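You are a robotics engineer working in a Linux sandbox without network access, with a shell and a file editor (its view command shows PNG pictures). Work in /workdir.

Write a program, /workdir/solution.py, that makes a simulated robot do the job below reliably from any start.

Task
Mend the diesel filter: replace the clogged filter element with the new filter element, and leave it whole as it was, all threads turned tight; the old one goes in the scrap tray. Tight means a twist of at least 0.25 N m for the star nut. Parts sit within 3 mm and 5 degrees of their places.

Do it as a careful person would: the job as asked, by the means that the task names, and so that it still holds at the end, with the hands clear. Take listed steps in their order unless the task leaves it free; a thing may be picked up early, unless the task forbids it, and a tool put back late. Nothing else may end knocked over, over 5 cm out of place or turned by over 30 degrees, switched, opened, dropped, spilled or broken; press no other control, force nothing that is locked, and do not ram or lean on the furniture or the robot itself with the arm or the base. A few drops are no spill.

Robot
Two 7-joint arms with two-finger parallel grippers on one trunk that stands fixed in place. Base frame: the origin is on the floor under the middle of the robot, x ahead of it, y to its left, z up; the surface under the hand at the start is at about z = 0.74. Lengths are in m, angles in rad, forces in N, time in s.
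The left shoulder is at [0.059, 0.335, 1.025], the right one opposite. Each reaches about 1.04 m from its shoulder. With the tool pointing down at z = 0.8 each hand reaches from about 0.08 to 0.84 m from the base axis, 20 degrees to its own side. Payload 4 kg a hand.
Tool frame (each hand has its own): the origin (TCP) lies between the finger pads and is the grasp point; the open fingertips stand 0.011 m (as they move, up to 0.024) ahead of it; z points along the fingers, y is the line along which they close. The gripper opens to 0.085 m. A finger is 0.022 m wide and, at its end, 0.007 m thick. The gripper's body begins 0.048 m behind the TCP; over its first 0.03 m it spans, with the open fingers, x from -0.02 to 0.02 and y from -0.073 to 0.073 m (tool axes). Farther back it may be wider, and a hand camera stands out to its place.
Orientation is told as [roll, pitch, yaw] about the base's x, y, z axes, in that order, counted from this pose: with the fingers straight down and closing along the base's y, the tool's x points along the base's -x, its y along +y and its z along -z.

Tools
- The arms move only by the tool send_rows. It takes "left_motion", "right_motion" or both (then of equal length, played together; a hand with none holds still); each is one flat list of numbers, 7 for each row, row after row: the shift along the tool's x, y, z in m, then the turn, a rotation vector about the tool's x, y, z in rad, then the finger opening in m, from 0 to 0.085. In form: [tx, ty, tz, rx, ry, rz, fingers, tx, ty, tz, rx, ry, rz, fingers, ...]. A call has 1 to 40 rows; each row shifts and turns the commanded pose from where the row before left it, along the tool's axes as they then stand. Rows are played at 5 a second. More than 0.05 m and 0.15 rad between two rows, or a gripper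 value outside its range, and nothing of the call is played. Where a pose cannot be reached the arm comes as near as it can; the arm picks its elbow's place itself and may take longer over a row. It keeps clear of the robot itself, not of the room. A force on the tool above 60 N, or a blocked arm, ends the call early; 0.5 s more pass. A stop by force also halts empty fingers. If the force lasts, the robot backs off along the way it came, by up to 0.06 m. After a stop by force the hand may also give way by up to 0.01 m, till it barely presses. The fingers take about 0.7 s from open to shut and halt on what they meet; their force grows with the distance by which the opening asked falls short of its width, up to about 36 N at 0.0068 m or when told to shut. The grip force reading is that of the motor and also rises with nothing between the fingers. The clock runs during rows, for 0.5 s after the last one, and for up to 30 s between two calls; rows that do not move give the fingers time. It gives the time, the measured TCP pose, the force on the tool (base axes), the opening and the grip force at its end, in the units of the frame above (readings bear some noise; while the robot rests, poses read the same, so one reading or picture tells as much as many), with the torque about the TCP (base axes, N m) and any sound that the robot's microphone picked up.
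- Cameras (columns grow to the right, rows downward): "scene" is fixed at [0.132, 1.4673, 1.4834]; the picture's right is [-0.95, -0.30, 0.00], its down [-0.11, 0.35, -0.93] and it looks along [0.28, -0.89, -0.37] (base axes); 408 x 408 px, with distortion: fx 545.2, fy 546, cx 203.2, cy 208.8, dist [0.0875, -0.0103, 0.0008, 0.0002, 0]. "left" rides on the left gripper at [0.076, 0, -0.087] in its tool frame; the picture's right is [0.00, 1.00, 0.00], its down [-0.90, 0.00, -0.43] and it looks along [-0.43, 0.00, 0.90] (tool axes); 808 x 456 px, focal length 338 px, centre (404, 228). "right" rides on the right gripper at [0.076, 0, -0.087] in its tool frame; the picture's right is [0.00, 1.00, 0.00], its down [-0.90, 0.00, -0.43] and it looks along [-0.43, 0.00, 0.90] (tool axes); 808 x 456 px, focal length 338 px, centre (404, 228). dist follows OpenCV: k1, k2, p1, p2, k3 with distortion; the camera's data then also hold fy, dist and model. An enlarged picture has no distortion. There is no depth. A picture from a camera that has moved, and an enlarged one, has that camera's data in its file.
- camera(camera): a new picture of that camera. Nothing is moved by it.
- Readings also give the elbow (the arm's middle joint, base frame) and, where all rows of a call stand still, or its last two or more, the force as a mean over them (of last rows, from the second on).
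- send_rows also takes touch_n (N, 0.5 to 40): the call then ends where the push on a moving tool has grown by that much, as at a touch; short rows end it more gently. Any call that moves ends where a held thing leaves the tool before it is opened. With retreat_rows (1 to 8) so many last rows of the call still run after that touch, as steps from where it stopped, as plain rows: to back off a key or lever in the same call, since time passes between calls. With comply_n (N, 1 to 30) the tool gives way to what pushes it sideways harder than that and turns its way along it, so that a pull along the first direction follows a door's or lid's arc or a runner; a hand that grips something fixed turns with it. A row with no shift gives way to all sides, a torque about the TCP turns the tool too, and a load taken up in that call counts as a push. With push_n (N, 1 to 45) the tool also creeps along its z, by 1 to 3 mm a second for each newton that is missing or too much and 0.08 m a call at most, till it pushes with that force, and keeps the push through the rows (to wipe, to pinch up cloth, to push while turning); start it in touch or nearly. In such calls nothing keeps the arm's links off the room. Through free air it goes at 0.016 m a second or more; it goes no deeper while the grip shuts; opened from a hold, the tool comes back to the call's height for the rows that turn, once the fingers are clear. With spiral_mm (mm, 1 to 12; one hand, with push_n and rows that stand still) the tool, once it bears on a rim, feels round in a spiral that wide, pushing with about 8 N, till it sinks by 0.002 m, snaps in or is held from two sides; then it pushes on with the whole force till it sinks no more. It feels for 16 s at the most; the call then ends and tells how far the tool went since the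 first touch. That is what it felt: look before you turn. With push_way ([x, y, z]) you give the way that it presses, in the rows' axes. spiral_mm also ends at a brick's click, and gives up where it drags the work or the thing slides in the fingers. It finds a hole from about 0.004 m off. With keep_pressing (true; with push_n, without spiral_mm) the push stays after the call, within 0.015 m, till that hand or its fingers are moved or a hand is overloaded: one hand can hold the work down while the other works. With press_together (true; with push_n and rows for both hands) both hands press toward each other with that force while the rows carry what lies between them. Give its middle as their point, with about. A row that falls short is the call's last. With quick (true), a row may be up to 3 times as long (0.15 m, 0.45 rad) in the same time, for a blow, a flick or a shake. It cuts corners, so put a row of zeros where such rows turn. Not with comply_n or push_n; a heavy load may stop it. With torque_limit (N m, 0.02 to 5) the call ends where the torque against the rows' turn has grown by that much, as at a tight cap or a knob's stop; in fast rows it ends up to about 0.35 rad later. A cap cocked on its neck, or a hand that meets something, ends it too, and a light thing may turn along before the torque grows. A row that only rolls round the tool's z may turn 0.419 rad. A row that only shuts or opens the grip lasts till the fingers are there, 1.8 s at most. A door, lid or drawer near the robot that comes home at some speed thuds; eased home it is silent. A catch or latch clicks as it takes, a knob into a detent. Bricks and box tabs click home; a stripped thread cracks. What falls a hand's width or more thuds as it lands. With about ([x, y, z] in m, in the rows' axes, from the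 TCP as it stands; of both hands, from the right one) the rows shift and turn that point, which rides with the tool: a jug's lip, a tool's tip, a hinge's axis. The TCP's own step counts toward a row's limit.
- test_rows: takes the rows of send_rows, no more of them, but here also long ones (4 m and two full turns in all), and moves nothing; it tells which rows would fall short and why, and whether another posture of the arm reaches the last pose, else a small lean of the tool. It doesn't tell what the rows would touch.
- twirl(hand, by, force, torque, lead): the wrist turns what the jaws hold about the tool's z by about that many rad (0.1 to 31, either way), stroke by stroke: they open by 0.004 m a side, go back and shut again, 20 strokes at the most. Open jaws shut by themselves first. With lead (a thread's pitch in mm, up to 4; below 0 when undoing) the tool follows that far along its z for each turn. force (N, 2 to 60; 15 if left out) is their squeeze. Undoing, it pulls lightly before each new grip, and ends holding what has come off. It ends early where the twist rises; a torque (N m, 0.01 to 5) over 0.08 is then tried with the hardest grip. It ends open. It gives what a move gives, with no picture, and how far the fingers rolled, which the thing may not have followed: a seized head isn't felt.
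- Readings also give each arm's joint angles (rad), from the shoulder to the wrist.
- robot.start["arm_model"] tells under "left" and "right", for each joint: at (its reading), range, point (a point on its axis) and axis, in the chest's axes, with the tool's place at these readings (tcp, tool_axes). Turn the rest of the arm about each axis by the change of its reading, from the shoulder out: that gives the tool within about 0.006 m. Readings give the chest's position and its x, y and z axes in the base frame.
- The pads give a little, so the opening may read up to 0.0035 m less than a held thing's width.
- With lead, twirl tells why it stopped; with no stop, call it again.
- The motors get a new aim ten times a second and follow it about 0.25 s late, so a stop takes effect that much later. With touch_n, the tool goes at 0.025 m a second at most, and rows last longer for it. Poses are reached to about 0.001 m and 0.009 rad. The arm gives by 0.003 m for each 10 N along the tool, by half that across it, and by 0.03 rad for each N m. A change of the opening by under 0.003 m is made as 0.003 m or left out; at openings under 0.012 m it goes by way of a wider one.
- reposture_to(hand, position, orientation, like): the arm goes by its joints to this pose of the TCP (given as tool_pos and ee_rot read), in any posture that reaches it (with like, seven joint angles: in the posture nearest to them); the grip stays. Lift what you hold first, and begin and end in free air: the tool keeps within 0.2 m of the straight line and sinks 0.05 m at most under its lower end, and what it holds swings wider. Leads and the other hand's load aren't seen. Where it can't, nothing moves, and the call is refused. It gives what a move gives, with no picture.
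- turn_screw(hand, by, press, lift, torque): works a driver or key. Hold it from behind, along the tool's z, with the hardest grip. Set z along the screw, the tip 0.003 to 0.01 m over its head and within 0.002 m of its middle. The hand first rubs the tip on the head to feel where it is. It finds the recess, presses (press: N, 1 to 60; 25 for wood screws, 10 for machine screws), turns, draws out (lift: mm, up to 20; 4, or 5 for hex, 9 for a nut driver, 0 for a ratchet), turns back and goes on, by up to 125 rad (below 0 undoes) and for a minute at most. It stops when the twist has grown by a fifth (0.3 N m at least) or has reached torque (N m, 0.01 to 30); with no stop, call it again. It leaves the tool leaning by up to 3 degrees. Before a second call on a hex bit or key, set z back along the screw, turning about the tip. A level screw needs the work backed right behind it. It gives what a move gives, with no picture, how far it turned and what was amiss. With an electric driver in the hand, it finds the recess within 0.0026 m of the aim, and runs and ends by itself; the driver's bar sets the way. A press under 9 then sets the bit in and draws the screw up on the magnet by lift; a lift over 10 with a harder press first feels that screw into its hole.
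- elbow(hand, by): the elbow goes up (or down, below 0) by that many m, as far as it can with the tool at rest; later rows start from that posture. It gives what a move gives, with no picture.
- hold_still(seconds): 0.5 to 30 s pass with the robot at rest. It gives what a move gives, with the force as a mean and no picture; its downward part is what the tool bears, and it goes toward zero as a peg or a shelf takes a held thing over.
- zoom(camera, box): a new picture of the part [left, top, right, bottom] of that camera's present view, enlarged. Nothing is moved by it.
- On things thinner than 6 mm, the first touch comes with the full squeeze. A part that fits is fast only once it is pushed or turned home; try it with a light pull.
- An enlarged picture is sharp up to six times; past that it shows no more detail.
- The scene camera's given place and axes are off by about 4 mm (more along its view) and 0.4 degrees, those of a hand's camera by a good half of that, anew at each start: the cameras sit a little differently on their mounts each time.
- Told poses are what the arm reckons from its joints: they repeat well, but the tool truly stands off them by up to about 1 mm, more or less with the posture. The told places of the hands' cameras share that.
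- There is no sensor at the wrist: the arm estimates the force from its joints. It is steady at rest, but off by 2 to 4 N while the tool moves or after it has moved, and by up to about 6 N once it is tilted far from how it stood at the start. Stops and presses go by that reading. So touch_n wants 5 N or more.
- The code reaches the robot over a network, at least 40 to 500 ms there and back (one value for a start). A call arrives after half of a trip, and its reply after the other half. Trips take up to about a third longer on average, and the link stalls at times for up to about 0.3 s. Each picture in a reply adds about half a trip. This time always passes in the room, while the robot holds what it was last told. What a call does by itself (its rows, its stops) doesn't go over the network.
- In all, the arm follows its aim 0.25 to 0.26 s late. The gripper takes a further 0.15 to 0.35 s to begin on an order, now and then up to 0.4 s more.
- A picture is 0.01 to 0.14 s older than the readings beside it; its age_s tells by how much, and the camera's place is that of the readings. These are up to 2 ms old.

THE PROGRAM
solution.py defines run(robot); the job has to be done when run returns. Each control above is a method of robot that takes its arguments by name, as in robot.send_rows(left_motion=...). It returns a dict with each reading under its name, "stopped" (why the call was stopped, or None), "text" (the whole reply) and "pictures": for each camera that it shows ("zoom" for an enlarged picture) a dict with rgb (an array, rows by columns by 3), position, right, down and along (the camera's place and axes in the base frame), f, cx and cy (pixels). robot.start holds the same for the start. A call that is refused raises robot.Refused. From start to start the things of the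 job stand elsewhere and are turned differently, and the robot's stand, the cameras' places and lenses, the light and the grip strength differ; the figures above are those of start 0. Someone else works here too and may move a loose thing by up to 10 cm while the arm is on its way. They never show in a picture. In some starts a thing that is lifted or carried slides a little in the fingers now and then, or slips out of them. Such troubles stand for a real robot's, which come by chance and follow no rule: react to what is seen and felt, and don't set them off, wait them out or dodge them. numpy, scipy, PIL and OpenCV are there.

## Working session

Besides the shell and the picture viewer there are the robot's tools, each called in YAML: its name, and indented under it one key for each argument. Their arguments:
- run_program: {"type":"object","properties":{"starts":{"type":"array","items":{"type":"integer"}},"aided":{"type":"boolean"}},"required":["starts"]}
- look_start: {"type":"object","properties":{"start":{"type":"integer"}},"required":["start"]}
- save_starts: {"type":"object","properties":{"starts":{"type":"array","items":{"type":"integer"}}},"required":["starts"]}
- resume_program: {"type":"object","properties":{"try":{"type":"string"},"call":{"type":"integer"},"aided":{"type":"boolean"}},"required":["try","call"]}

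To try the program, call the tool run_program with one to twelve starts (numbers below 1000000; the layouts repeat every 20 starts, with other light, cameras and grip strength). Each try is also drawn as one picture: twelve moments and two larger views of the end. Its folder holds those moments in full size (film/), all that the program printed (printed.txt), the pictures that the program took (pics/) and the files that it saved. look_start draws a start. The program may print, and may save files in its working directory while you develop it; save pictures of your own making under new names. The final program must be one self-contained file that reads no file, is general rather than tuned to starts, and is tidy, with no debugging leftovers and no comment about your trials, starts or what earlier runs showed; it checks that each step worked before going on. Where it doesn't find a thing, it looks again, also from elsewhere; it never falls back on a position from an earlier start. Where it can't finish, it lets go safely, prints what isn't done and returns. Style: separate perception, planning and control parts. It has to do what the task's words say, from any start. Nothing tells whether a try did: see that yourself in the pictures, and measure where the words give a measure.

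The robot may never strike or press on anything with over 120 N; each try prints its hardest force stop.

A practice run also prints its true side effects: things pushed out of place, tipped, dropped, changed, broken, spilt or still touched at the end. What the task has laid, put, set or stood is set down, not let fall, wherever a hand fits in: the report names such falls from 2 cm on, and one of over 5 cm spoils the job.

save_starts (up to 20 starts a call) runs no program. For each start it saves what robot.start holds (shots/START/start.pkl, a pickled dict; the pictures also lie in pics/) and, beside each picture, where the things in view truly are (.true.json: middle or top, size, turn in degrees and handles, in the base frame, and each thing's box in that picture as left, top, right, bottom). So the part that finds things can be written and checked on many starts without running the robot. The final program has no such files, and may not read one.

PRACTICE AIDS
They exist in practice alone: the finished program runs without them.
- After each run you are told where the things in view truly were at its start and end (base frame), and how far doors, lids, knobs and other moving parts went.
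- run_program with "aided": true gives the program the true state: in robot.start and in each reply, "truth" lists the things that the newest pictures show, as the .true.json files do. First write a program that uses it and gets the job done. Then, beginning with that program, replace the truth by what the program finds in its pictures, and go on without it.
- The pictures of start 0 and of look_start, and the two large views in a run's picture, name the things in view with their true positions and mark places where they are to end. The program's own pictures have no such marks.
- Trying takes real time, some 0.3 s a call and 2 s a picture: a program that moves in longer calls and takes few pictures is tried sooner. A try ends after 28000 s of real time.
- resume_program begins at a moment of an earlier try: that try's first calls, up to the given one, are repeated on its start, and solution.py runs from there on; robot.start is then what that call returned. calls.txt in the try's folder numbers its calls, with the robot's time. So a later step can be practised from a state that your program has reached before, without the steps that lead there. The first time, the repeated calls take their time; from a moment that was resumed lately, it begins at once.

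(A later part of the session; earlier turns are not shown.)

```bash
cd /workdir; cat src/a_geometry.py src/b_models.py
```

```text
"""Mend the diesel filter: fit the new element and put the clogged one in the scrap tray.

The left arm does the work, guided by its hand camera; the right arm stands aside.
Sections: geometry, part models, perception, planning, control, the job.
Lengths are in metres and angles in radians, unless a name says otherwise.
"""
from contextlib import suppress
from dataclasses import dataclass, replace
from functools import cache
from itertools import chain, islice, product

import cv2
import numpy as np
from scipy.optimize import least_squares
from scipy.spatial.transform import Rotation

# ======================================================================================
# Geometry
# ======================================================================================

MM = 0.001
TURN = 2 * np.pi
UP = np.array([0.0, 0.0, 1.0])
TOOL_DOWN = np.diag([-1.0, 1.0, -1.0])


def rotation(vector):
    return Rotation.from_rotvec(vector).as_matrix()


def rotation_vector(matrix):
    return Rotation.from_matrix(matrix).as_rotvec()


def unit(vectors):
    return vectors / np.maximum(np.linalg.norm(vectors, axis=-1, keepdims=True), 1e-12)


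def at_height(point, z):
    return np.array([point[0], point[1], z])


def flat_distance(a, b):
    return float(np.hypot(a[0] - b[0], a[1] - b[1]))


def nearest_angle(angle, near, period=TURN):
    """The angle that equals `angle` up to whole periods and lies closest to `near`."""
    return angle + period * np.round((near - angle) / period)


class Pose:
    """A place `p` and axes `R`."""

    def __init__(self, p, R=np.eye(3)):
        self.p = np.array(p, float)
        self.R = np.array(R, float)

    @staticmethod
    def upright(p, yaw=0.0):
        return Pose(p, rotation(yaw * UP))

    @staticmethod
    def of_tool(p, yaw, tilt=0.0):
        """Fingers down, then leaned by `tilt` towards the heading `yaw`."""
        return Pose(p, rotation(yaw * UP) @ rotation([0, -tilt, 0]) @ TOOL_DOWN)

    @property
    def yaw(self):
        return float(np.arctan2(-self.R[0, 1], self.R[1, 1]))

    @property
    def lean(self):
        return float(np.arccos(np.clip(self.R[2, 2], -1, 1)))

    @property
    def is_fallen(self):
        return self.lean > 0.6

    def to_world(self, points):
        return np.asarray(points) @ self.R.T + self.p

    def to_local(self, points):
        return (np.asarray(points) - self.p) @ self.R

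    def inverse(self):
        return Pose(-self.p @ self.R, self.R.T)

    def __matmul__(self, other):
        return Pose(self.to_world(other.p), self.R @ other.R)

    def shifted(self, shift):
        return Pose(self.p + shift, self.R)

    def at_height(self, z):
        return Pose(at_height(self.p, z), self.R)

    def nudged(self, change):
        """Shifted by change[:3] and turned in place by the rotation vector change[3:]."""
        return Pose(self.p + change[:3], rotation(change[3:]) @ self.R)


# ======================================================================================
# Part models. Figures are in millimetres, from the middle of the part's foot.
# ======================================================================================

def edge_loop(x, y, z, seen="top"):
    """Rows of (point, tangent, facing) along a closed, counter-clockwise outline.

    A sample shows when its facing points to the eye: from the "top", from the "bottom", where
    the wall of the outline is in sight ("near") or where it is not ("far").
    """
    points = np.column_stack([x, y, np.full(len(x), z)]) * MM
    tangents = unit(np.roll(points, -1, 0) - np.roll(points, 1, 0))
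    outward = np.cross(tangents, UP)
    facing = {"top": 0 * outward + UP, "bottom": 0 * outward - UP, "near": outward, "far": -outward}[seen]
    return np.hstack([points, tangents, facing])


def ring(radius, z, seen="top"):
    angles = np.linspace(0, TURN, int(np.clip(2.5 * radius, 24, 80)), endpoint=False)
    return edge_loop(radius * np.cos(angles), radius * np.sin(angles), z, seen)


def star_radius(angles):
    return sum(c * np.cos(5 * k * angles) for k, c in enumerate((18.63, 2.68, -0.56, 0.13)))


def star(z, seen="top"):
    angles = np.linspace(0, TURN, 100, endpoint=False)
    return edge_loop(star_radius(angles) * np.cos(angles), star_radius(angles) * np.sin(angles), z, seen)


def coil(lift):
    turns = np.linspace(0, 5, 120)
    z = np.interp(turns, (0, 1, 4, 5), (0, 2.2, 21.3, 23.5)) + lift
    return edge_loop(10.2 * np.cos(TURN * turns), 10.2 * np.sin(TURN * turns), z, "near")[1:-1]


def rectangle(half_x, half_y, z, seen="top"):
    run = np.linspace(-0.88, 0.88, 24)
    one = np.ones_like(run)
    loop = edge_loop(half_x * np.r_[one, -run, -one, run], half_y * np.r_[run, one, -run, -one], z, seen)
    return loop.reshape(4, -1, 9)[:, 1:-1].reshape(-1, 9)


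def wall(*profile, scale=np.ones_like):
    """A grid of points and normals on the wall with this rising (radius, z) profile.
    It is round, unless `scale` varies the radius with the angle."""
    def spokes(offset):
        angles = np.linspace(0, TURN, 73) + offset
        return (scale(angles) * [np.cos(angles), np.sin(angles), 0 * angles]).T[:, None]

    profile = np.array(profile, float) * MM
    rows = [(*(start + share * run), *unit(run)) for start, run in zip(profile, np.diff(profile, axis=0))
            for share in np.linspace(0, 1, 2 + int(np.linalg.norm(run) / (3 * MM)))]
    radius, z, outward, upward = np.transpose(rows)[..., None]
    normals = np.cross(spokes(0.01) - spokes(-0.01), outward * spokes(0) + upward * UP)
    return radius * spokes(0) + z * UP, unit(normals)


def patch(*circles):
    """Points on these (radius, z) circles of a part's surface, at which its colour is read."""
    return np.vstack([ring(radius, z)[::3, :3] for radius, z in circles])


class Shape:
    """What a camera sees of a part: edges, round walls, and the solid that hides things."""

    def __init__(self, loops, walls=(), solid=((0, 0), (0, 1))):
        self.loops = np.vstack(loops)
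        self.walls = list(walls)
        radius, z = np.array(solid, float).T * MM
        self.levels = np.arange(z[0], z[-1] + 0.1 * MM, MM)
        self.radii = np.interp(self.levels, z, radius)

    @property
    def skin(self):
        """Points all over the walls."""
        return np.vstack([grid.reshape(-1, 3) for grid, _ in self.walls])

    def under(self, other, height, with_edges):
        """This shape with another standing in it on the same axis, `height` up."""
        lift = height * UP
        loops = [self.loops, other.loops + np.r_[lift, np.zeros(6)]] if with_edges else [self.loops]
        levels = np.arange(self.levels[0], max(self.levels[-1], other.levels[-1] + height) + 0.1 * MM, MM)
        radii = np.maximum(np.interp(levels, self.levels, self.radii, 0, 0),
                           np.interp(levels - height, other.levels, other.radii, 0, 0))
        return Shape(loops, self.walls + [(grid + lift, normals) for grid, normals in other.walls],
                     np.column_stack([radii, levels]) / MM)

    def edges(self, eye):
        """Points and tangents of the edges that face `eye`, all in the part's frame."""
        loops = self.loops[np.sum(self.loops[:, 6:] * (eye - self.loops[:, :3]), 1) > 0]
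        points, tangents = [loops[:, :3]], [loops[:, 3:6]]
        for grid, normals in self.walls:
            facing = np.sum(normals * (eye - grid), -1)
            for a, b in ((np.s_[:-1], np.s_[1:]), (np.s_[:, :-1], np.s_[:, 1:])):
                turns = facing[a] * facing[b] < 0
                share = (facing[a][turns] / (facing[a] - facing[b])[turns])[:, None]
                point = grid[a][turns] * (1 - share) + grid[b][turns] * share
                normal = normals[a][turns] * (1 - share) + normals[b][turns] * share
                points.append(point)
                tangents.append(unit(np.cross(normal, eye - point)))
        return np.vstack(points), np.vstack(tangents)

    def hides(self, points, eye, margin):
        """Which points the solid, grown by `margin`, hides from `eye` (in the part's frame)."""
        rays = eye - points
        share = (self.levels - points[:, 2:]) / np.where(abs(rays[:, 2:]) < MM, MM, rays[:, 2:])
        off_axis = np.hypot(points[:, :1] + share * rays[:, :1], points[:, 1:2] + share * rays[:, 1:2])
        between = (share * np.linalg.norm(rays, axis=1, keepdims=True) > MM) & (share < 1)
        return np.any(between & (off_axis < self.radii + margin), 1)


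@dataclass(eq=False, repr=False)
class Part:
    """A thing of the job: its shape, where and what its colour is, and how it is gripped."""
    name: str
    shape: Shape
    patch: np.ndarray
    colour: str
    height: float
    radius: float
    period: float = 0.0         # yaw after which it looks the same; 0 for round parts
    seat: float = 0.0           # its foot above the filter's foot when it is in place
    seat_margin: float = 2.2 * MM   # how far off that height it may be seen there
    grip_height: float = 0.0    # the TCP above its foot
    grip_width: float = 0.0
    clearance: float = 10 * MM  # kept over the stud's tip: more than it can slide without leaving the fingers
    mouth: float = 0.0          # the stud's tip above its foot when the tip meets its hole
    least_support: float = 0.48     # share of its visible edges that a picture has to confirm
    least_visible: float = 0.4      # share of its edges that has to be in sight
    waists: tuple = ()              # the heights at which it can be pinched when it has fallen
    reversible: bool = False        # whether either end may be its top
    fallen: "Part" = None           # how it looks and is gripped when it doesn't stand upright
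    rests: tuple = ()               # the (lean, spin) in which it can then lie, in degrees

    def seen_as(self, pose):
        return self.fallen if pose.is_fallen and self.fallen else self

    def middle(self, pose):
        return pose.to_world(self.seen_as(pose).height / 2 * UP)

    def alike(self, pose):
        """The poses that leave it lying just as this one does."""
        return [pose] + [pose @ Pose(self.height * UP, np.diag([1, -1, -1]))] * self.reversible

    def post(self, pose):
        """The x, y, radius and top of an upright cylinder round it."""
        middle, half = self.middle(pose), self.seen_as(pose).height / 2
        cos, sin = abs(np.cos(pose.lean)), np.sin(pose.lean)
        return (*middle[:2], np.hypot(self.radius, half * sin), middle[2] + half * cos + self.radius * sin)

    def resting(self, axes, spot):
        """Its pose with these axes, its middle above the spot and its lowest point level with it."""
        lowest = np.min(self.fallen.shape.skin @ axes[2])
        return Pose(spot - at_height(self.middle(Pose(0 * UP, axes)), lowest), axes)

    def can_fall(self, rests, **changes):
        """This part, able to lie in these rests, in which it differs by these changes."""
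        return replace(self, rests=rests, fallen=replace(self, period=TURN, **changes))


DOME_WALL = [(33.7, 12)] + [(16 + 17.7 * np.cos(a), 56.7 + 19.7 * np.sin(a)) for a in np.linspace(0, np.pi / 2, 8)]
DOME_PROFILE = [(31.6, 0), (31.6, 6), (40.5, 6.1), (40.5, 10.4), (34.3, 10.5), *DOME_WALL[1:], (15, 76.5), (15, 85)]


def element(name, end_colour, side_colour, **handling):
    return Part(
        name,
        Shape([ring(28, 80), ring(4.3, 80), ring(27.6, 0, "near")], [wall((27.5, 6), (27.5, 74))],
              solid=[(27.3, 0), (27.3, 79)]),
        patch((12, 80), (22, 80)), end_colour, height=80 * MM, radius=28 * MM, least_support=0.55,
        seat=26 * MM, grip_width=56 * MM, **handling,
    ).can_fall(
        rests=[(65, 0), (90, 0)],
        shape=Shape([ring(4.3, 80), ring(4.3, 0, "bottom")], [wall((9, 0), (27.7, 0), (27.7, 80), (9, 80))],
                    solid=[(27.3, 1), (27.3, 79)]),
        patch=patch((27, 20), (27, 60)), colour=side_colour, least_support=0.68, waists=(52,), reversible=True)


OLD_ELEMENT = element("clogged element", "dark", "soot", grip_height=77 * MM, clearance=26 * MM)
NEW_ELEMENT = element("new element", "brass", "yellow", grip_height=85 * MM, clearance=15 * MM)

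BOARD = Part(
    "board",
    Shape([rectangle(160, 400, 12)]),
    rectangle(120, 340, 12)[:, :3], "wood", height=12 * MM, radius=430 * MM, period=TURN / 2)

TRAY = Part(
    "scrap tray",
    Shape([rectangle(64, 74, 2, "near"), rectangle(65, 75, 29, "far")]),
    rectangle(56, 66, 24)[::3, :3], "red", height=30 * MM, radius=95 * MM, period=TURN / 2, least_visible=0.3)

BOWL = Part(
    "filter bowl",
    Shape([rectangle(59.8, 85, 0, "near"), rectangle(60, 85, 10.7, "far"),
           ring(35.5, 75), ring(38.3, 75), ring(41, 75, "far"), ring(3, 165)],
          solid=[(38, 12), (38, 64), (41, 66), (41, 74), (4, 74.1), (4, 164)]),
    rectangle(54, 79, 11)[::2, :3], "blue", height=165 * MM, radius=100 * MM, period=TURN / 2, least_visible=0.2)

PLATE = Part(
    "pressure plate",
    Shape([ring(24, 13), ring(20.9, 13), ring(23.5, 2, "near")], solid=[(23, 0), (23, 12), (12, 12.1), (12, 30)]),
    patch((22.5, 13)), "brass", height=30 * MM, radius=24 * MM, least_support=0.6,
    seat=106 * MM, grip_height=23 * MM, grip_width=47 * MM,
).can_fall(
    rests=[(40, 0), (65, 0), (90, 0), (115, 0), (150, 0), (180, 0)],
    shape=Shape([ring(4.3, 0, "bottom"), ring(20.9, 13)], [wall((9, 0), (23.7, 0), (23.7, 13), (9, 13))],
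                solid=[(23, 1), (23, 12)]),
    patch=patch((10, 0), (19, 0), (23, 6)), height=13 * MM, waists=(6.5,))

SPRING = Part(
    "spring",
    Shape([ring(11, 24, "far"), ring(11, 1.5, "near"), ring(8.8, 24, "near"), ring(8.8, 1.5, "far")],
          [wall((11, 2), (11, 24))]),
    patch((10.3, 4), (10.3, 13), (10.3, 22)), "steel", height=26 * MM, radius=12 * MM,
    seat=110 * MM, seat_margin=8 * MM, grip_height=34 * MM, grip_width=22.4 * MM, clearance=14 * MM,
).can_fall(
    rests=[(90, 0), (90, 120), (90, 240)],
    shape=Shape([coil(0), coil(2.5)], [wall((11.4, 0), (11.4, 26))]),
    waists=(16,), reversible=True)

DOME = Part(
    "dome",
    Shape([ring(41, 8.3, "near"), ring(41, 10.2, "far"), ring(15.3, 85), ring(4.3, 85)], [wall(*DOME_WALL)],
          solid=[(33, 0), (33, 8), (41, 8.3), (41, 10.2), *DOME_WALL, (15.3, 84.5)]),
    patch((25, 73)), "green", height=85 * MM, radius=41 * MM, least_visible=0.3,
    seat=69 * MM, grip_height=56 * MM, grip_width=67 * MM, clearance=22 * MM, mouth=72 * MM,
).can_fall(
    rests=[(72, 0), (97, 0), (122, 0), (150, 0), (180, 0)],
    shape=Shape([ring(4.3, 85)], [wall((30, 0), *DOME_PROFILE, (9, 85))], solid=DOME_PROFILE),
    patch=patch((33, 20), (33, 55)), waists=(48, 30))

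NUT = Part(
    "star nut",
    Shape([star(25, "far"), star(12, "near")], solid=[(8, 0), (8, 12), (16, 12.1), (16, 24)]),
    patch((4, 25), (8, 25)), "dark", height=25 * MM, radius=22 * MM, period=TURN / 5,
    least_support=0.65, least_visible=0.6,
    seat=154 * MM, grip_height=30 * MM, grip_width=39.6 * MM, clearance=17 * MM,
).can_fall(
    rests=[(180, 0), (160, 0), (46, 0), (53, 36), (90, 36), (125, 0)],
    shape=Shape([ring(4, 0, "bottom"), ring(10.1, 0, "bottom")],
                [wall((10.1, 0), (10.1, 12)), wall((0.9, 12), (1, 12), (1, 25), (0.9, 25), scale=star_radius)],
                solid=[(10, 1), (10, 12), (17, 12.1), (17, 24)]),
    patch=patch((14, 12), (14, 25)), least_support=0.57, waists=(18.5,))

BOWL_POSTS = [(np.array([x, y, 0]) * MM, radius * MM, top * MM) for side in (1, -1)     # base plate and unions
              for x, y, radius, top in ((30, side * 55, 38, 12), (-30, side * 55, 38, 12), (0, side * 60, 22, 50))]
SPRING_COIL = ring(10.3, 29)[:, :3]     # the spring's top coil, from the foot of the plate that carries it
NUT_PITCH = 1.25 * MM
NUT_TRAVEL = 7.5 * MM                   # from its seat to the thread's start
NUT_OFF_CENTRE = 1.3 * MM               # held by one lobe against two, its axis lies this far off the TCP
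BENCH_HEIGHT = 0.74
BOARD_TOP = BENCH_HEIGHT + BOARD.height
TRAY_FLOOR = 4 * MM
BASE_PLATE = 11 * MM


def assembly(mounted):
    """The bowl with these parts in place, as one part. The nut's turn is left open."""
    shape = BOWL.shape
    for part in mounted:
        shape = shape.under(part.shape, part.seat, with_edges=part is not NUT)
    return replace(BOWL, shape=shape, height=max([BOWL.height] + [part.seat + part.height for part in mounted]))
```

```bash
cd /workdir; cat src/c_perception.py
```

```text
# ======================================================================================
# Perception
# ======================================================================================

REACHES = (2 * MM, MM, 0.6 * MM)      # how far from the model a fit seeks edges, round by round
WIDE_REACHES = (4 * MM, 2.5 * MM, 1.5 * MM, MM, 0.6 * MM)


@dataclass
class Body:
    """A shape at a pose; `slack` is how far a fit may shift and turn it (0 holds it fixed)."""
    shape: Shape
    pose: Pose
    slack: tuple = (0,) * 6


class View:
    """A picture and its camera. For a hand camera, `tool` and `opening` place the fingers,
    and `mount` is the camera's shift and turn from its told place, in the tool's axes."""

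    def __init__(self, picture, tool=None, opening=0.0, mount=np.zeros(6)):
        self.rgb = cv2.GaussianBlur(picture["rgb"].astype(np.float32), (0, 0), 0.8)
        self.vivid = 3 * self.rgb - 2 * self.rgb.mean(2, keepdims=True)     # edges of hue outweigh those of shade
        self.told = Pose(picture["position"], np.column_stack([picture[k] for k in ("right", "down", "along")]))
        self.focal = picture["f"]
        self.centre = np.array([picture["cx"], picture["cy"]])
        self.tool = tool
        self.set_mount(mount)
        self.clear = np.zeros(self.rgb.shape[:2], np.uint8)
        self.clear[3:-3, 3:-3] = 1
        if tool is not None:
            for corners in finger_blocks(opening):
                outline = cv2.convexHull(self.project(tool.to_world(corners)).astype(np.int32))
                cv2.fillConvexPoly(self.clear, outline, 0)

    def camera_with(self, mount):
        if self.tool is None:
            return self.told
        return self.told.nudged((np.reshape(mount, (2, 3)) @ self.tool.R.T).ravel())

    def set_mount(self, mount):
        self.mount = np.array(mount)
        self.camera = self.camera_with(mount)

    def project(self, points, camera=None):
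        local = (camera or self.camera).to_local(points)
        return local[..., :2] / np.maximum(local[..., 2:], 0.01) * self.focal + self.centre

    def pixel_size(self, point):
        return float(np.linalg.norm(point - self.camera.p)) / self.focal

    def shows(self, pixels):
        return sample(self.clear, pixels, cv2.INTER_NEAREST) > 0

    def normals(self, points, tangents):
        along = unit(self.project(points + 0.1 * MM * tangents) - self.project(points))
        return np.stack([-along[..., 1], along[..., 0]], -1)

    def nearest_edges(self, pixels, normals, reach):
        """Offset along each normal to the likeliest edge within `reach` pixels, and its contrast."""
        steps = np.arange(-np.ceil(reach) - 1.5, np.ceil(reach) + 1.6, 0.5)
        colours = sample(self.vivid, pixels[:, None] + steps[:, None] * normals[:, None])
        contrast = np.linalg.norm(colours[:, 2:] - colours[:, :-2], axis=2) / (colours[:, 1:-1].mean(2) + 40)
        before, middle, after = contrast[:, :-2], contrast[:, 1:-1], contrast[:, 2:]
        steps = steps[2:-2]
        merit = (middle >= before) * (middle > after) * middle / (middle + 0.1) * np.exp(-(steps / reach) ** 2)
        best = np.arange(len(pixels)), merit.argmax(1)
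        bend = np.minimum(before[best] - 2 * middle[best] + after[best], -1e-6)
        offsets = steps[best[1]] + np.clip(0.25 * (before[best] - after[best]) / bend, -0.5, 0.5)
        return offsets, middle[best] * (merit[best] > 0)

    def edge_directions(self, blur):
        """Per pixel, the doubled angle of the edge normal as a vector, long for clear edges."""
        smooth = cv2.GaussianBlur(self.vivid, (0, 0), max(0.4, 0.4 * blur))
        dx, dy = (cv2.Sobel(smooth, -1, *order) / (8 * (smooth.mean(2, keepdims=True) + 40))
                  for order in ((1, 0), (0, 1)))
        doubled = np.dstack([(dx * dx - dy * dy).sum(2), (2 * dx * dy).sum(2)])
        doubled /= np.linalg.norm(doubled, axis=2, keepdims=True) + 0.06 ** 2
        return cv2.GaussianBlur(doubled * self.clear[..., None], (0, 0), 0.7 * blur)


def sample(image, pixels, how=cv2.INTER_LINEAR):
    """The image's values at any array of (column, row) places; 0 outside."""
    places = np.asarray(pixels, np.float32).reshape(-1, 2)
    padded = np.pad(places, ((0, 512 - len(places) % 512), (0, 0))).reshape(-1, 512, 2)
    values = cv2.remap(image, padded, None, how).reshape(-1, *image.shape[2:])
    return values[:len(places)].reshape(np.shape(pixels)[:-1] + image.shape[2:])


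def finger_reach(opening):
    """How far the fingertips stand ahead of the TCP."""
    return (8 + 13 * np.sqrt(max(0.0, 1 - (opening / 0.086) ** 2))) * MM


def finger_blocks(opening):
    """Corners, in the tool's frame, of the blocks that enclose the fingers and their links."""
    pad, tip = opening / 2 / MM, finger_reach(opening) / MM
    sections = np.array([(tip + 1, 12, pad - 1, pad + 9), (tip - 12, 13, pad - 1, pad + 16),
                         (tip - 36, 14, pad - 1, pad + 20), (tip - 38, 21, pad - 6, pad + 25),
                         (-55, 22, 0, 75)])
    for side in (1, -1):
        for pair in zip(sections, sections[1:]):
            yield MM * np.array([(x, side * y, z) for z, half, *span in pair for x in (-half, half) for y in span])


def in_sight(points, view, screens):
    """Which points the picture shows, with these bodies in the way."""
    seen = view.shows(view.project(points))
    for screen in screens:
        seen &= ~screen.shape.hides(screen.pose.to_local(points), screen.pose.to_local(view.camera.p), 1.5 * MM)
    return seen


def facing_edges(body, view):
    """The body's edge points and tangents that it doesn't itself hide, in the base frame."""
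    eye = body.pose.to_local(view.camera.p)
    points, tangents = body.shape.edges(eye)
    free = ~body.shape.hides(points, eye, -0.5 * MM)
    return body.pose.to_world(points[free]), tangents[free] @ body.pose.R.T


def facing_patch(part, pose, view):
    """The points for reading the part's colour that it doesn't itself hide, in the base frame."""
    return pose.to_world(part.patch[~part.shape.hides(part.patch, pose.to_local(view.camera.p), -3 * MM)])


def match_edges(body, view, screens, reach):
    """Pairs the body's visible edge points with edges of the picture up to `reach` away."""
    points, tangents = facing_edges(body, view)
    seen = in_sight(points, view, screens)
    points, normals = points[seen], view.normals(points[seen], tangents[seen])
    pixels = view.project(points)
    offsets, contrast = view.nearest_edges(pixels, normals, max(2.0, reach / view.pixel_size(body.pose.p)))
    return body.pose.to_local(points), normals, np.sum(pixels * normals, 1) + offsets, offsets, contrast


def fit(bodies, views, screens=(), reaches=REACHES, mount_slack=(0,) * 6):
    """Moves the bodies, and the camera's mount if it has slack, onto the pictures' edges."""
    starts = [body.pose for body in bodies]
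    mount = views[0].mount
    slack = np.array([body.slack for body in bodies] + [mount_slack], float)

    def changes(scaled):
        change = np.zeros_like(slack)
        change[slack > 0] = scaled * slack[slack > 0]
        return change

    def misfit(scaled):
        change = changes(scaled)
        errors = []
        for index, view, (points, normals, found, _, contrast) in matches:
            pixels = view.project(starts[index].nudged(change[index]).to_world(points),
                                  view.camera_with(mount + change[-1]))
            error = np.sum(pixels * normals, 1) - found
            errors.append(np.sign(error) * np.sqrt(np.log1p((error / softness) ** 2)) * contrast / (contrast + 0.1))
        return np.concatenate(errors + [scaled])

    scaled = np.zeros(np.count_nonzero(slack))
    for reach in reaches:
        softness = max(0.7, 0.4 * reach / views[0].pixel_size(starts[0].p))
        matches = [(index, view, match_edges(body, view, [*screens, *bodies[:index], *bodies[index + 1:]], reach))
                   for index, body in enumerate(bodies) for view in views]
        scaled = least_squares(misfit, scaled, x_scale="jac", ftol=1e-4, max_nfev=15).x
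        change = changes(scaled)
        for body, start, step in zip(bodies, starts, change):
            body.pose = start.nudged(step)
        for view in views:
            view.set_mount(mount + change[-1])


def support(body, view, screens=()):
    """Of the body's edge samples: how many the picture confirms, how many it shows, and how many face it."""
    _, _, _, offsets, contrast = match_edges(body, view, screens, MM)
    close = abs(offsets) < max(1.0, 0.35 * MM / view.pixel_size(body.pose.p))
    confirmed = np.sum(close * np.clip(contrast / 0.06 - 0.5, 0, 1))
    return confirmed, max(len(offsets), 20), len(facing_edges(body, view)[0])


class Palette:
    """Tells the colours of the job apart by their tint against that of the wooden board."""

    RANGES = {"wood": (-0.08, 0.25, -0.25, 0.3), "brass": (-0.35, -0.06, -0.6, -0.03),
              "dark": (-0.3, -0.08, 0.14, 0.45), "green": (-2, -0.35, -0.4, 0.3),
              "blue": (-2, -0.3, 0.45, 2), "red": (0.4, 3, -0.2, 0.6), "yellow": (-0.1, 0.3, -1.9, -0.3),
              "soot": (-0.3, 0.2, -0.1, 0.45), "steel": (-0.3, -0.04, 0.07, 0.45)}

    def __init__(self, view):
        """Until the board is found, its tint is judged by the bench, which fills the view and is greyer."""
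        self.wood = np.median(self.tint(view.rgb[view.clear > 0]), 0) + [0.01, -0.08]
        self.brightness = np.median(view.rgb[view.clear > 0, 1])

    @staticmethod
    def tint(colours):
        return np.log((colours[..., ::2] + 4) / (colours[..., 1:2] + 4))

    def adapt(self, view, board):
        pixels = view.project(board.to_world(BOARD.patch))
        self.wood = np.median(self.tint(sample(view.rgb, pixels[view.shows(pixels)])), 0)

    def mask(self, colour, view):
        """Where the picture has this colour. Brass also counts where it glares; steel only as wire."""
        red, blue = np.moveaxis(self.tint(view.rgb) - self.wood, -1, 0)
        low_red, high_red, low_blue, high_blue = self.RANGES[colour]
        within = (low_red < red) & (red < high_red) & (low_blue < blue) & (blue < high_blue)
        glare = view.rgb[..., :2].min(-1) > min(235, 1.7 * self.brightness)
        if colour == "steel":
            return self._near_wires(view, within) * view.clear
        return np.float32(within | glare if colour == "brass" else within & ~glare) * view.clear

    @staticmethod
    def _near_wires(view, within):
        """The surroundings of the thin, bright lines that lie within this mask, lettering on blue apart."""
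        width = int(4 * MM / view.pixel_size(at_height(view.camera.p, BOARD_TOP))) | 1
        disc = cv2.getStructuringElement(cv2.MORPH_ELLIPSE, (width + 2, width + 2))
        ground = cv2.morphologyEx(view.rgb, cv2.MORPH_OPEN, disc)
        wires = within & (view.rgb[..., 2] > 1.2 * ground[..., 2] + 8) & (ground[..., 2] < 1.15 * ground[..., 0])
        return cv2.dilate(np.float32(wires), disc)


class Finder:
    """Finds parts in one picture, in which the bodies `screens` may hide them."""

    def __init__(self, view, palette, screens=()):
        self.view, self.screens = view, list(screens)
        self.mask = cache(lambda colour: palette.mask(colour, view))
        self.directions = cache(view.edge_directions)

    def locate(self, part, guess, radius, spread=0.0, lean=0.0, floor=None):
        """The part's pose within `radius` and `spread` (of yaw) of the guess, or None.
        The search follows the heights that `floor` tells, if that is given."""
        model, found = part.seen_as(guess), []
        lean = max(lean, 0.2 * guess.is_fallen)
        slack = (10 * MM, 10 * MM, 3 * MM, lean, lean, 0.2 if model.period else 0)
        count = 4 if radius > 20 * MM else 1
        for pose in self._candidates(model, guess, radius, min(spread, model.period / 2), count, floor):
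            body = Body(model.shape, pose, slack)
            fit([body], [self.view], self.screens, WIDE_REACHES if lean > 0.1 else REACHES)
            found.append(body.pose)
        return next(iter(self.ranked(part, found)), None)

    def locate_loose(self, part, near, radius, floor):
        """The poses, standing or lying, that the picture allows for the part round this place."""
        spot = at_height(near, floor(near))
        found = [self.locate(part, Pose(spot), radius, TURN, floor=floor)
                 or self.locate(part, Pose(spot), radius, TURN, 0.2, floor)]
        for lean, spin in part.rests:
            axes = Rotation.from_euler("zy", (spin, lean), degrees=True).as_matrix()
            found.append(self.locate(part, part.resting(axes, spot), radius, TURN, floor=floor))
        return found

    def ranked(self, part, poses, weight=lambda pose: 1.0):
        """Those of the poses (or None) that the picture confirms, the best first and one for each place."""
        merits = {pose: self.merit(part, pose) * weight(pose) for pose in poses if pose is not None}
        kept = []
        for pose in sorted(merits, key=merits.get, reverse=True):
            apart = all(flat_distance(part.middle(pose), part.middle(other)) > 20 * MM for other in kept)
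            if merits[pose] > 0 and apart:
                kept.append(pose)
        return kept

    def merit(self, part, pose):
        """How well the picture confirms the part at this pose; 0 where it doesn't."""
        part = part.seen_as(pose)
        confirmed, shown, facing = support(Body(part.shape, pose), self.view, self.screens)
        points = facing_patch(part, pose, self.view)
        points = points[in_sight(points, self.view, self.screens)]
        coloured = np.sum(sample(self.mask(part.colour), self.view.project(points))) / max(len(points), 3)
        sure = confirmed > part.least_support * shown and shown > part.least_visible * facing and coloured > 0.45
        return (confirmed - 0.4 * shown) * sure

    def _candidates(self, part, guess, radius, spread, count, floor=None):
        """The best poses of a grid search by colour and edge direction, narrowed step by step."""
        pixel = self.view.pixel_size(guess.p)
        step = max(min(radius / 20, part.radius / 8), min(1.5 * pixel, radius / 4))
        run = np.arange(-round(radius / step), round(radius / step) + 1) * step
        x, y = np.meshgrid(run, run)
        shifts = np.dstack([x, y, 0 * x])[np.hypot(x, y) <= radius + step / 2]
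        middle = Pose(guess.to_world(part.height / 2 * UP))
        if floor:
            shifts[:, 2] = floor(middle.p + shifts) - floor(middle.p)
        colour = self._colour_shares(part, guess, shifts)
        shifts = shifts[colour > 0.25 * colour.max()]
        if not len(shifts):
            return
        turns = min(12 if guess.is_fallen else 7, int(np.ceil(spread * part.radius / max(step, 2 * MM))))
        poses = [Pose.upright(middle.p, yaw) @ middle.inverse() @ guess
                 for yaw in np.linspace(-spread, spread, 2 * turns + 1)]
        directions = self.directions(max(round(step / pixel), 1))
        scores = np.array([self._scores(part, pose, shifts, directions) for pose in poses])
        for _ in range(count):
            turn, cell = np.unravel_index(scores.argmax(), scores.shape)
            if scores[turn, cell] <= 0:
                return
            pose = poses[turn].shifted(shifts[cell])
            around = np.linalg.norm(shifts - shifts[cell], axis=1) < max(3 * step, 10 * MM)
            scores[max(turn - 2, 0):turn + 3, around] = 0
            if step > 1.6 * pixel:
                yield from self._candidates(part, pose, 3 * step, 1.2 * spread / max(turns, 1), 1)
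            else:
                yield pose

    def _colour_shares(self, part, pose, shifts):
        points = facing_patch(part, pose, self.view)[::1 + len(part.patch) // 24] + shifts[:, None]
        return sample(self.mask(part.colour), self.view.project(points)).sum(1) / max(points.shape[1], 1)

    def _scores(self, part, pose, shifts, directions):
        view = self.view
        colour = self._colour_shares(part, pose, shifts)
        likely = colour > min(0.4, 0.6 * colour.max())
        points, tangents = facing_edges(Body(part.shape, pose), view)
        stride = 1 + len(points) // 100
        points = points[::stride] + shifts[likely, None]
        x, y = np.moveaxis(view.normals(points, tangents[::stride]), -1, 0)
        found = sample(directions, view.project(points))
        scores = np.zeros(len(shifts))
        scores[likely] = np.mean(found[..., 0] * (x * x - y * y) + found[..., 1] * 2 * x * y, 1) + 0.15 * colour[likely]
        return scores

    def locate_held(self, part, guess, closing_axis):
        """The pose of a part in the fingers, which may have slid down or swung about their closing axis."""
        middle = part.grip_height * UP
        for swing in (0, 0.1, -0.1, 0.2, -0.2, 0.35, -0.35):
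            axes = rotation(swing * closing_axis) @ guess.R
            swung = Pose(guess.to_world(middle) - axes @ middle, axes)
            found = [self.locate(part, swung.shifted(-slide * UP), 8 * MM, 0.3, lean=0.1)
                     for slide in np.arange(0, part.clearance + MM, 5 * MM)]
            found = self.ranked(part, found, lambda pose: np.exp(-abs(pose.p[2] - guess.p[2]) / (60 * MM)))
            if not found:
                continue
            pose = found[0]
            if np.linalg.norm(pose.R[:, 2] - guess.R[:, 2]) * part.height < 0.8 * MM:
                unswung = rotation(np.cross(pose.R[:, 2], guess.R[:, 2])) @ pose.R
                return self.locate(part, Pose(pose.p, unswung), 2 * MM) or pose
            return pose
        return None

    def share(self, colour, points):
        """For each row of points: how many of them show, and how many show this colour (as shares)."""
        seen = in_sight(points.reshape(-1, 3), self.view, self.screens).reshape(points.shape[:-1])
        return seen.mean(-1), np.mean(seen * sample(self.mask(colour), self.view.project(points)), -1)


class Eye:
    """The hand camera of an arm."""

    def __init__(self, robot, arm):
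        self.robot, self.arm = robot, arm
        self.mount = np.zeros(6)
        self.first = View(robot.start["pictures"][arm.side], arm.pose, arm.width)
        self.palette = Palette(self.first)
        self.in_tool = arm.pose.inverse() @ self.first.told

    def look(self, screens=(), close_on=None):
        """A Finder for a new picture: the whole one, or one enlarged on the body `close_on`."""
        box = self._box_round(close_on) if close_on else None
        if box:
            picture = self.robot.zoom(camera=self.arm.side, box=box)["pictures"]["zoom"]
        else:
            picture = self.robot.camera(camera=self.arm.side)["pictures"][self.arm.side]
        return Finder(View(picture, self.arm.pose, self.arm.width, self.mount), self.palette, screens)

    def _box_round(self, body):
        size = np.array(self.first.rgb.shape[1::-1])
        pixels = self.first.project(body.pose.to_world(body.shape.loops[:, :3]), self.arm.pose @ self.in_tool)
        low, high = np.clip(pixels.min(0) - 25, 0, size), np.clip(pixels.max(0) + 25, 0, size)
        share = max(np.max((high - low) / size), 0.45)
        if share > 0.9:
            return None
        corner = np.clip((low + high - share * size) / 2, 0, (1 - share) * size)
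        return [int(value) for value in (*corner, *(corner + share * size))]

    def calibrate(self, sightings, mounted, foot_height):
        """Sets the camera's mount from (finder, filter pose) pairs taken with the wrist turned
        differently, and gives the filter's pose. Only the true mount lets them all agree."""
        views = [finder.view for finder, _ in sightings]
        middle = at_height(np.mean([pose.p for _, pose in sightings], 0), foot_height)
        shift = np.mean([(middle - pose.p) @ finder.view.tool.R for finder, pose in sightings], 0)
        for view in views:
            view.set_mount(np.r_[shift, 0, 0, 0])
        mount_slack = (3 * MM,) * 3 + (0.004,) * 3
        standing = (5 * MM, 5 * MM, 0.2 * MM, 0, 0, 0.1)
        bodies = [Body(assembly(mounted).shape, Pose(middle, sightings[0][1].R), standing)]
        fit(bodies, views, reaches=np.array([4, 2.5, 1.5, 1]) * MM, mount_slack=mount_slack)
        nut = Finder(views[-1], self.palette).locate(NUT, bodies[0].pose.shifted(NUT.seat * UP), 6 * MM, TURN)
        if nut is not None:
            bodies = [Body(assembly(mounted[:-1]).shape, bodies[0].pose, standing),
                      Body(NUT.shape, Pose(at_height(nut.p, foot_height + NUT.seat), nut.R), standing)]
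            fit(bodies, views, mount_slack=mount_slack)
        self.mount = views[0].mount
        self.first.set_mount(self.mount)
        return bodies[0].pose
```

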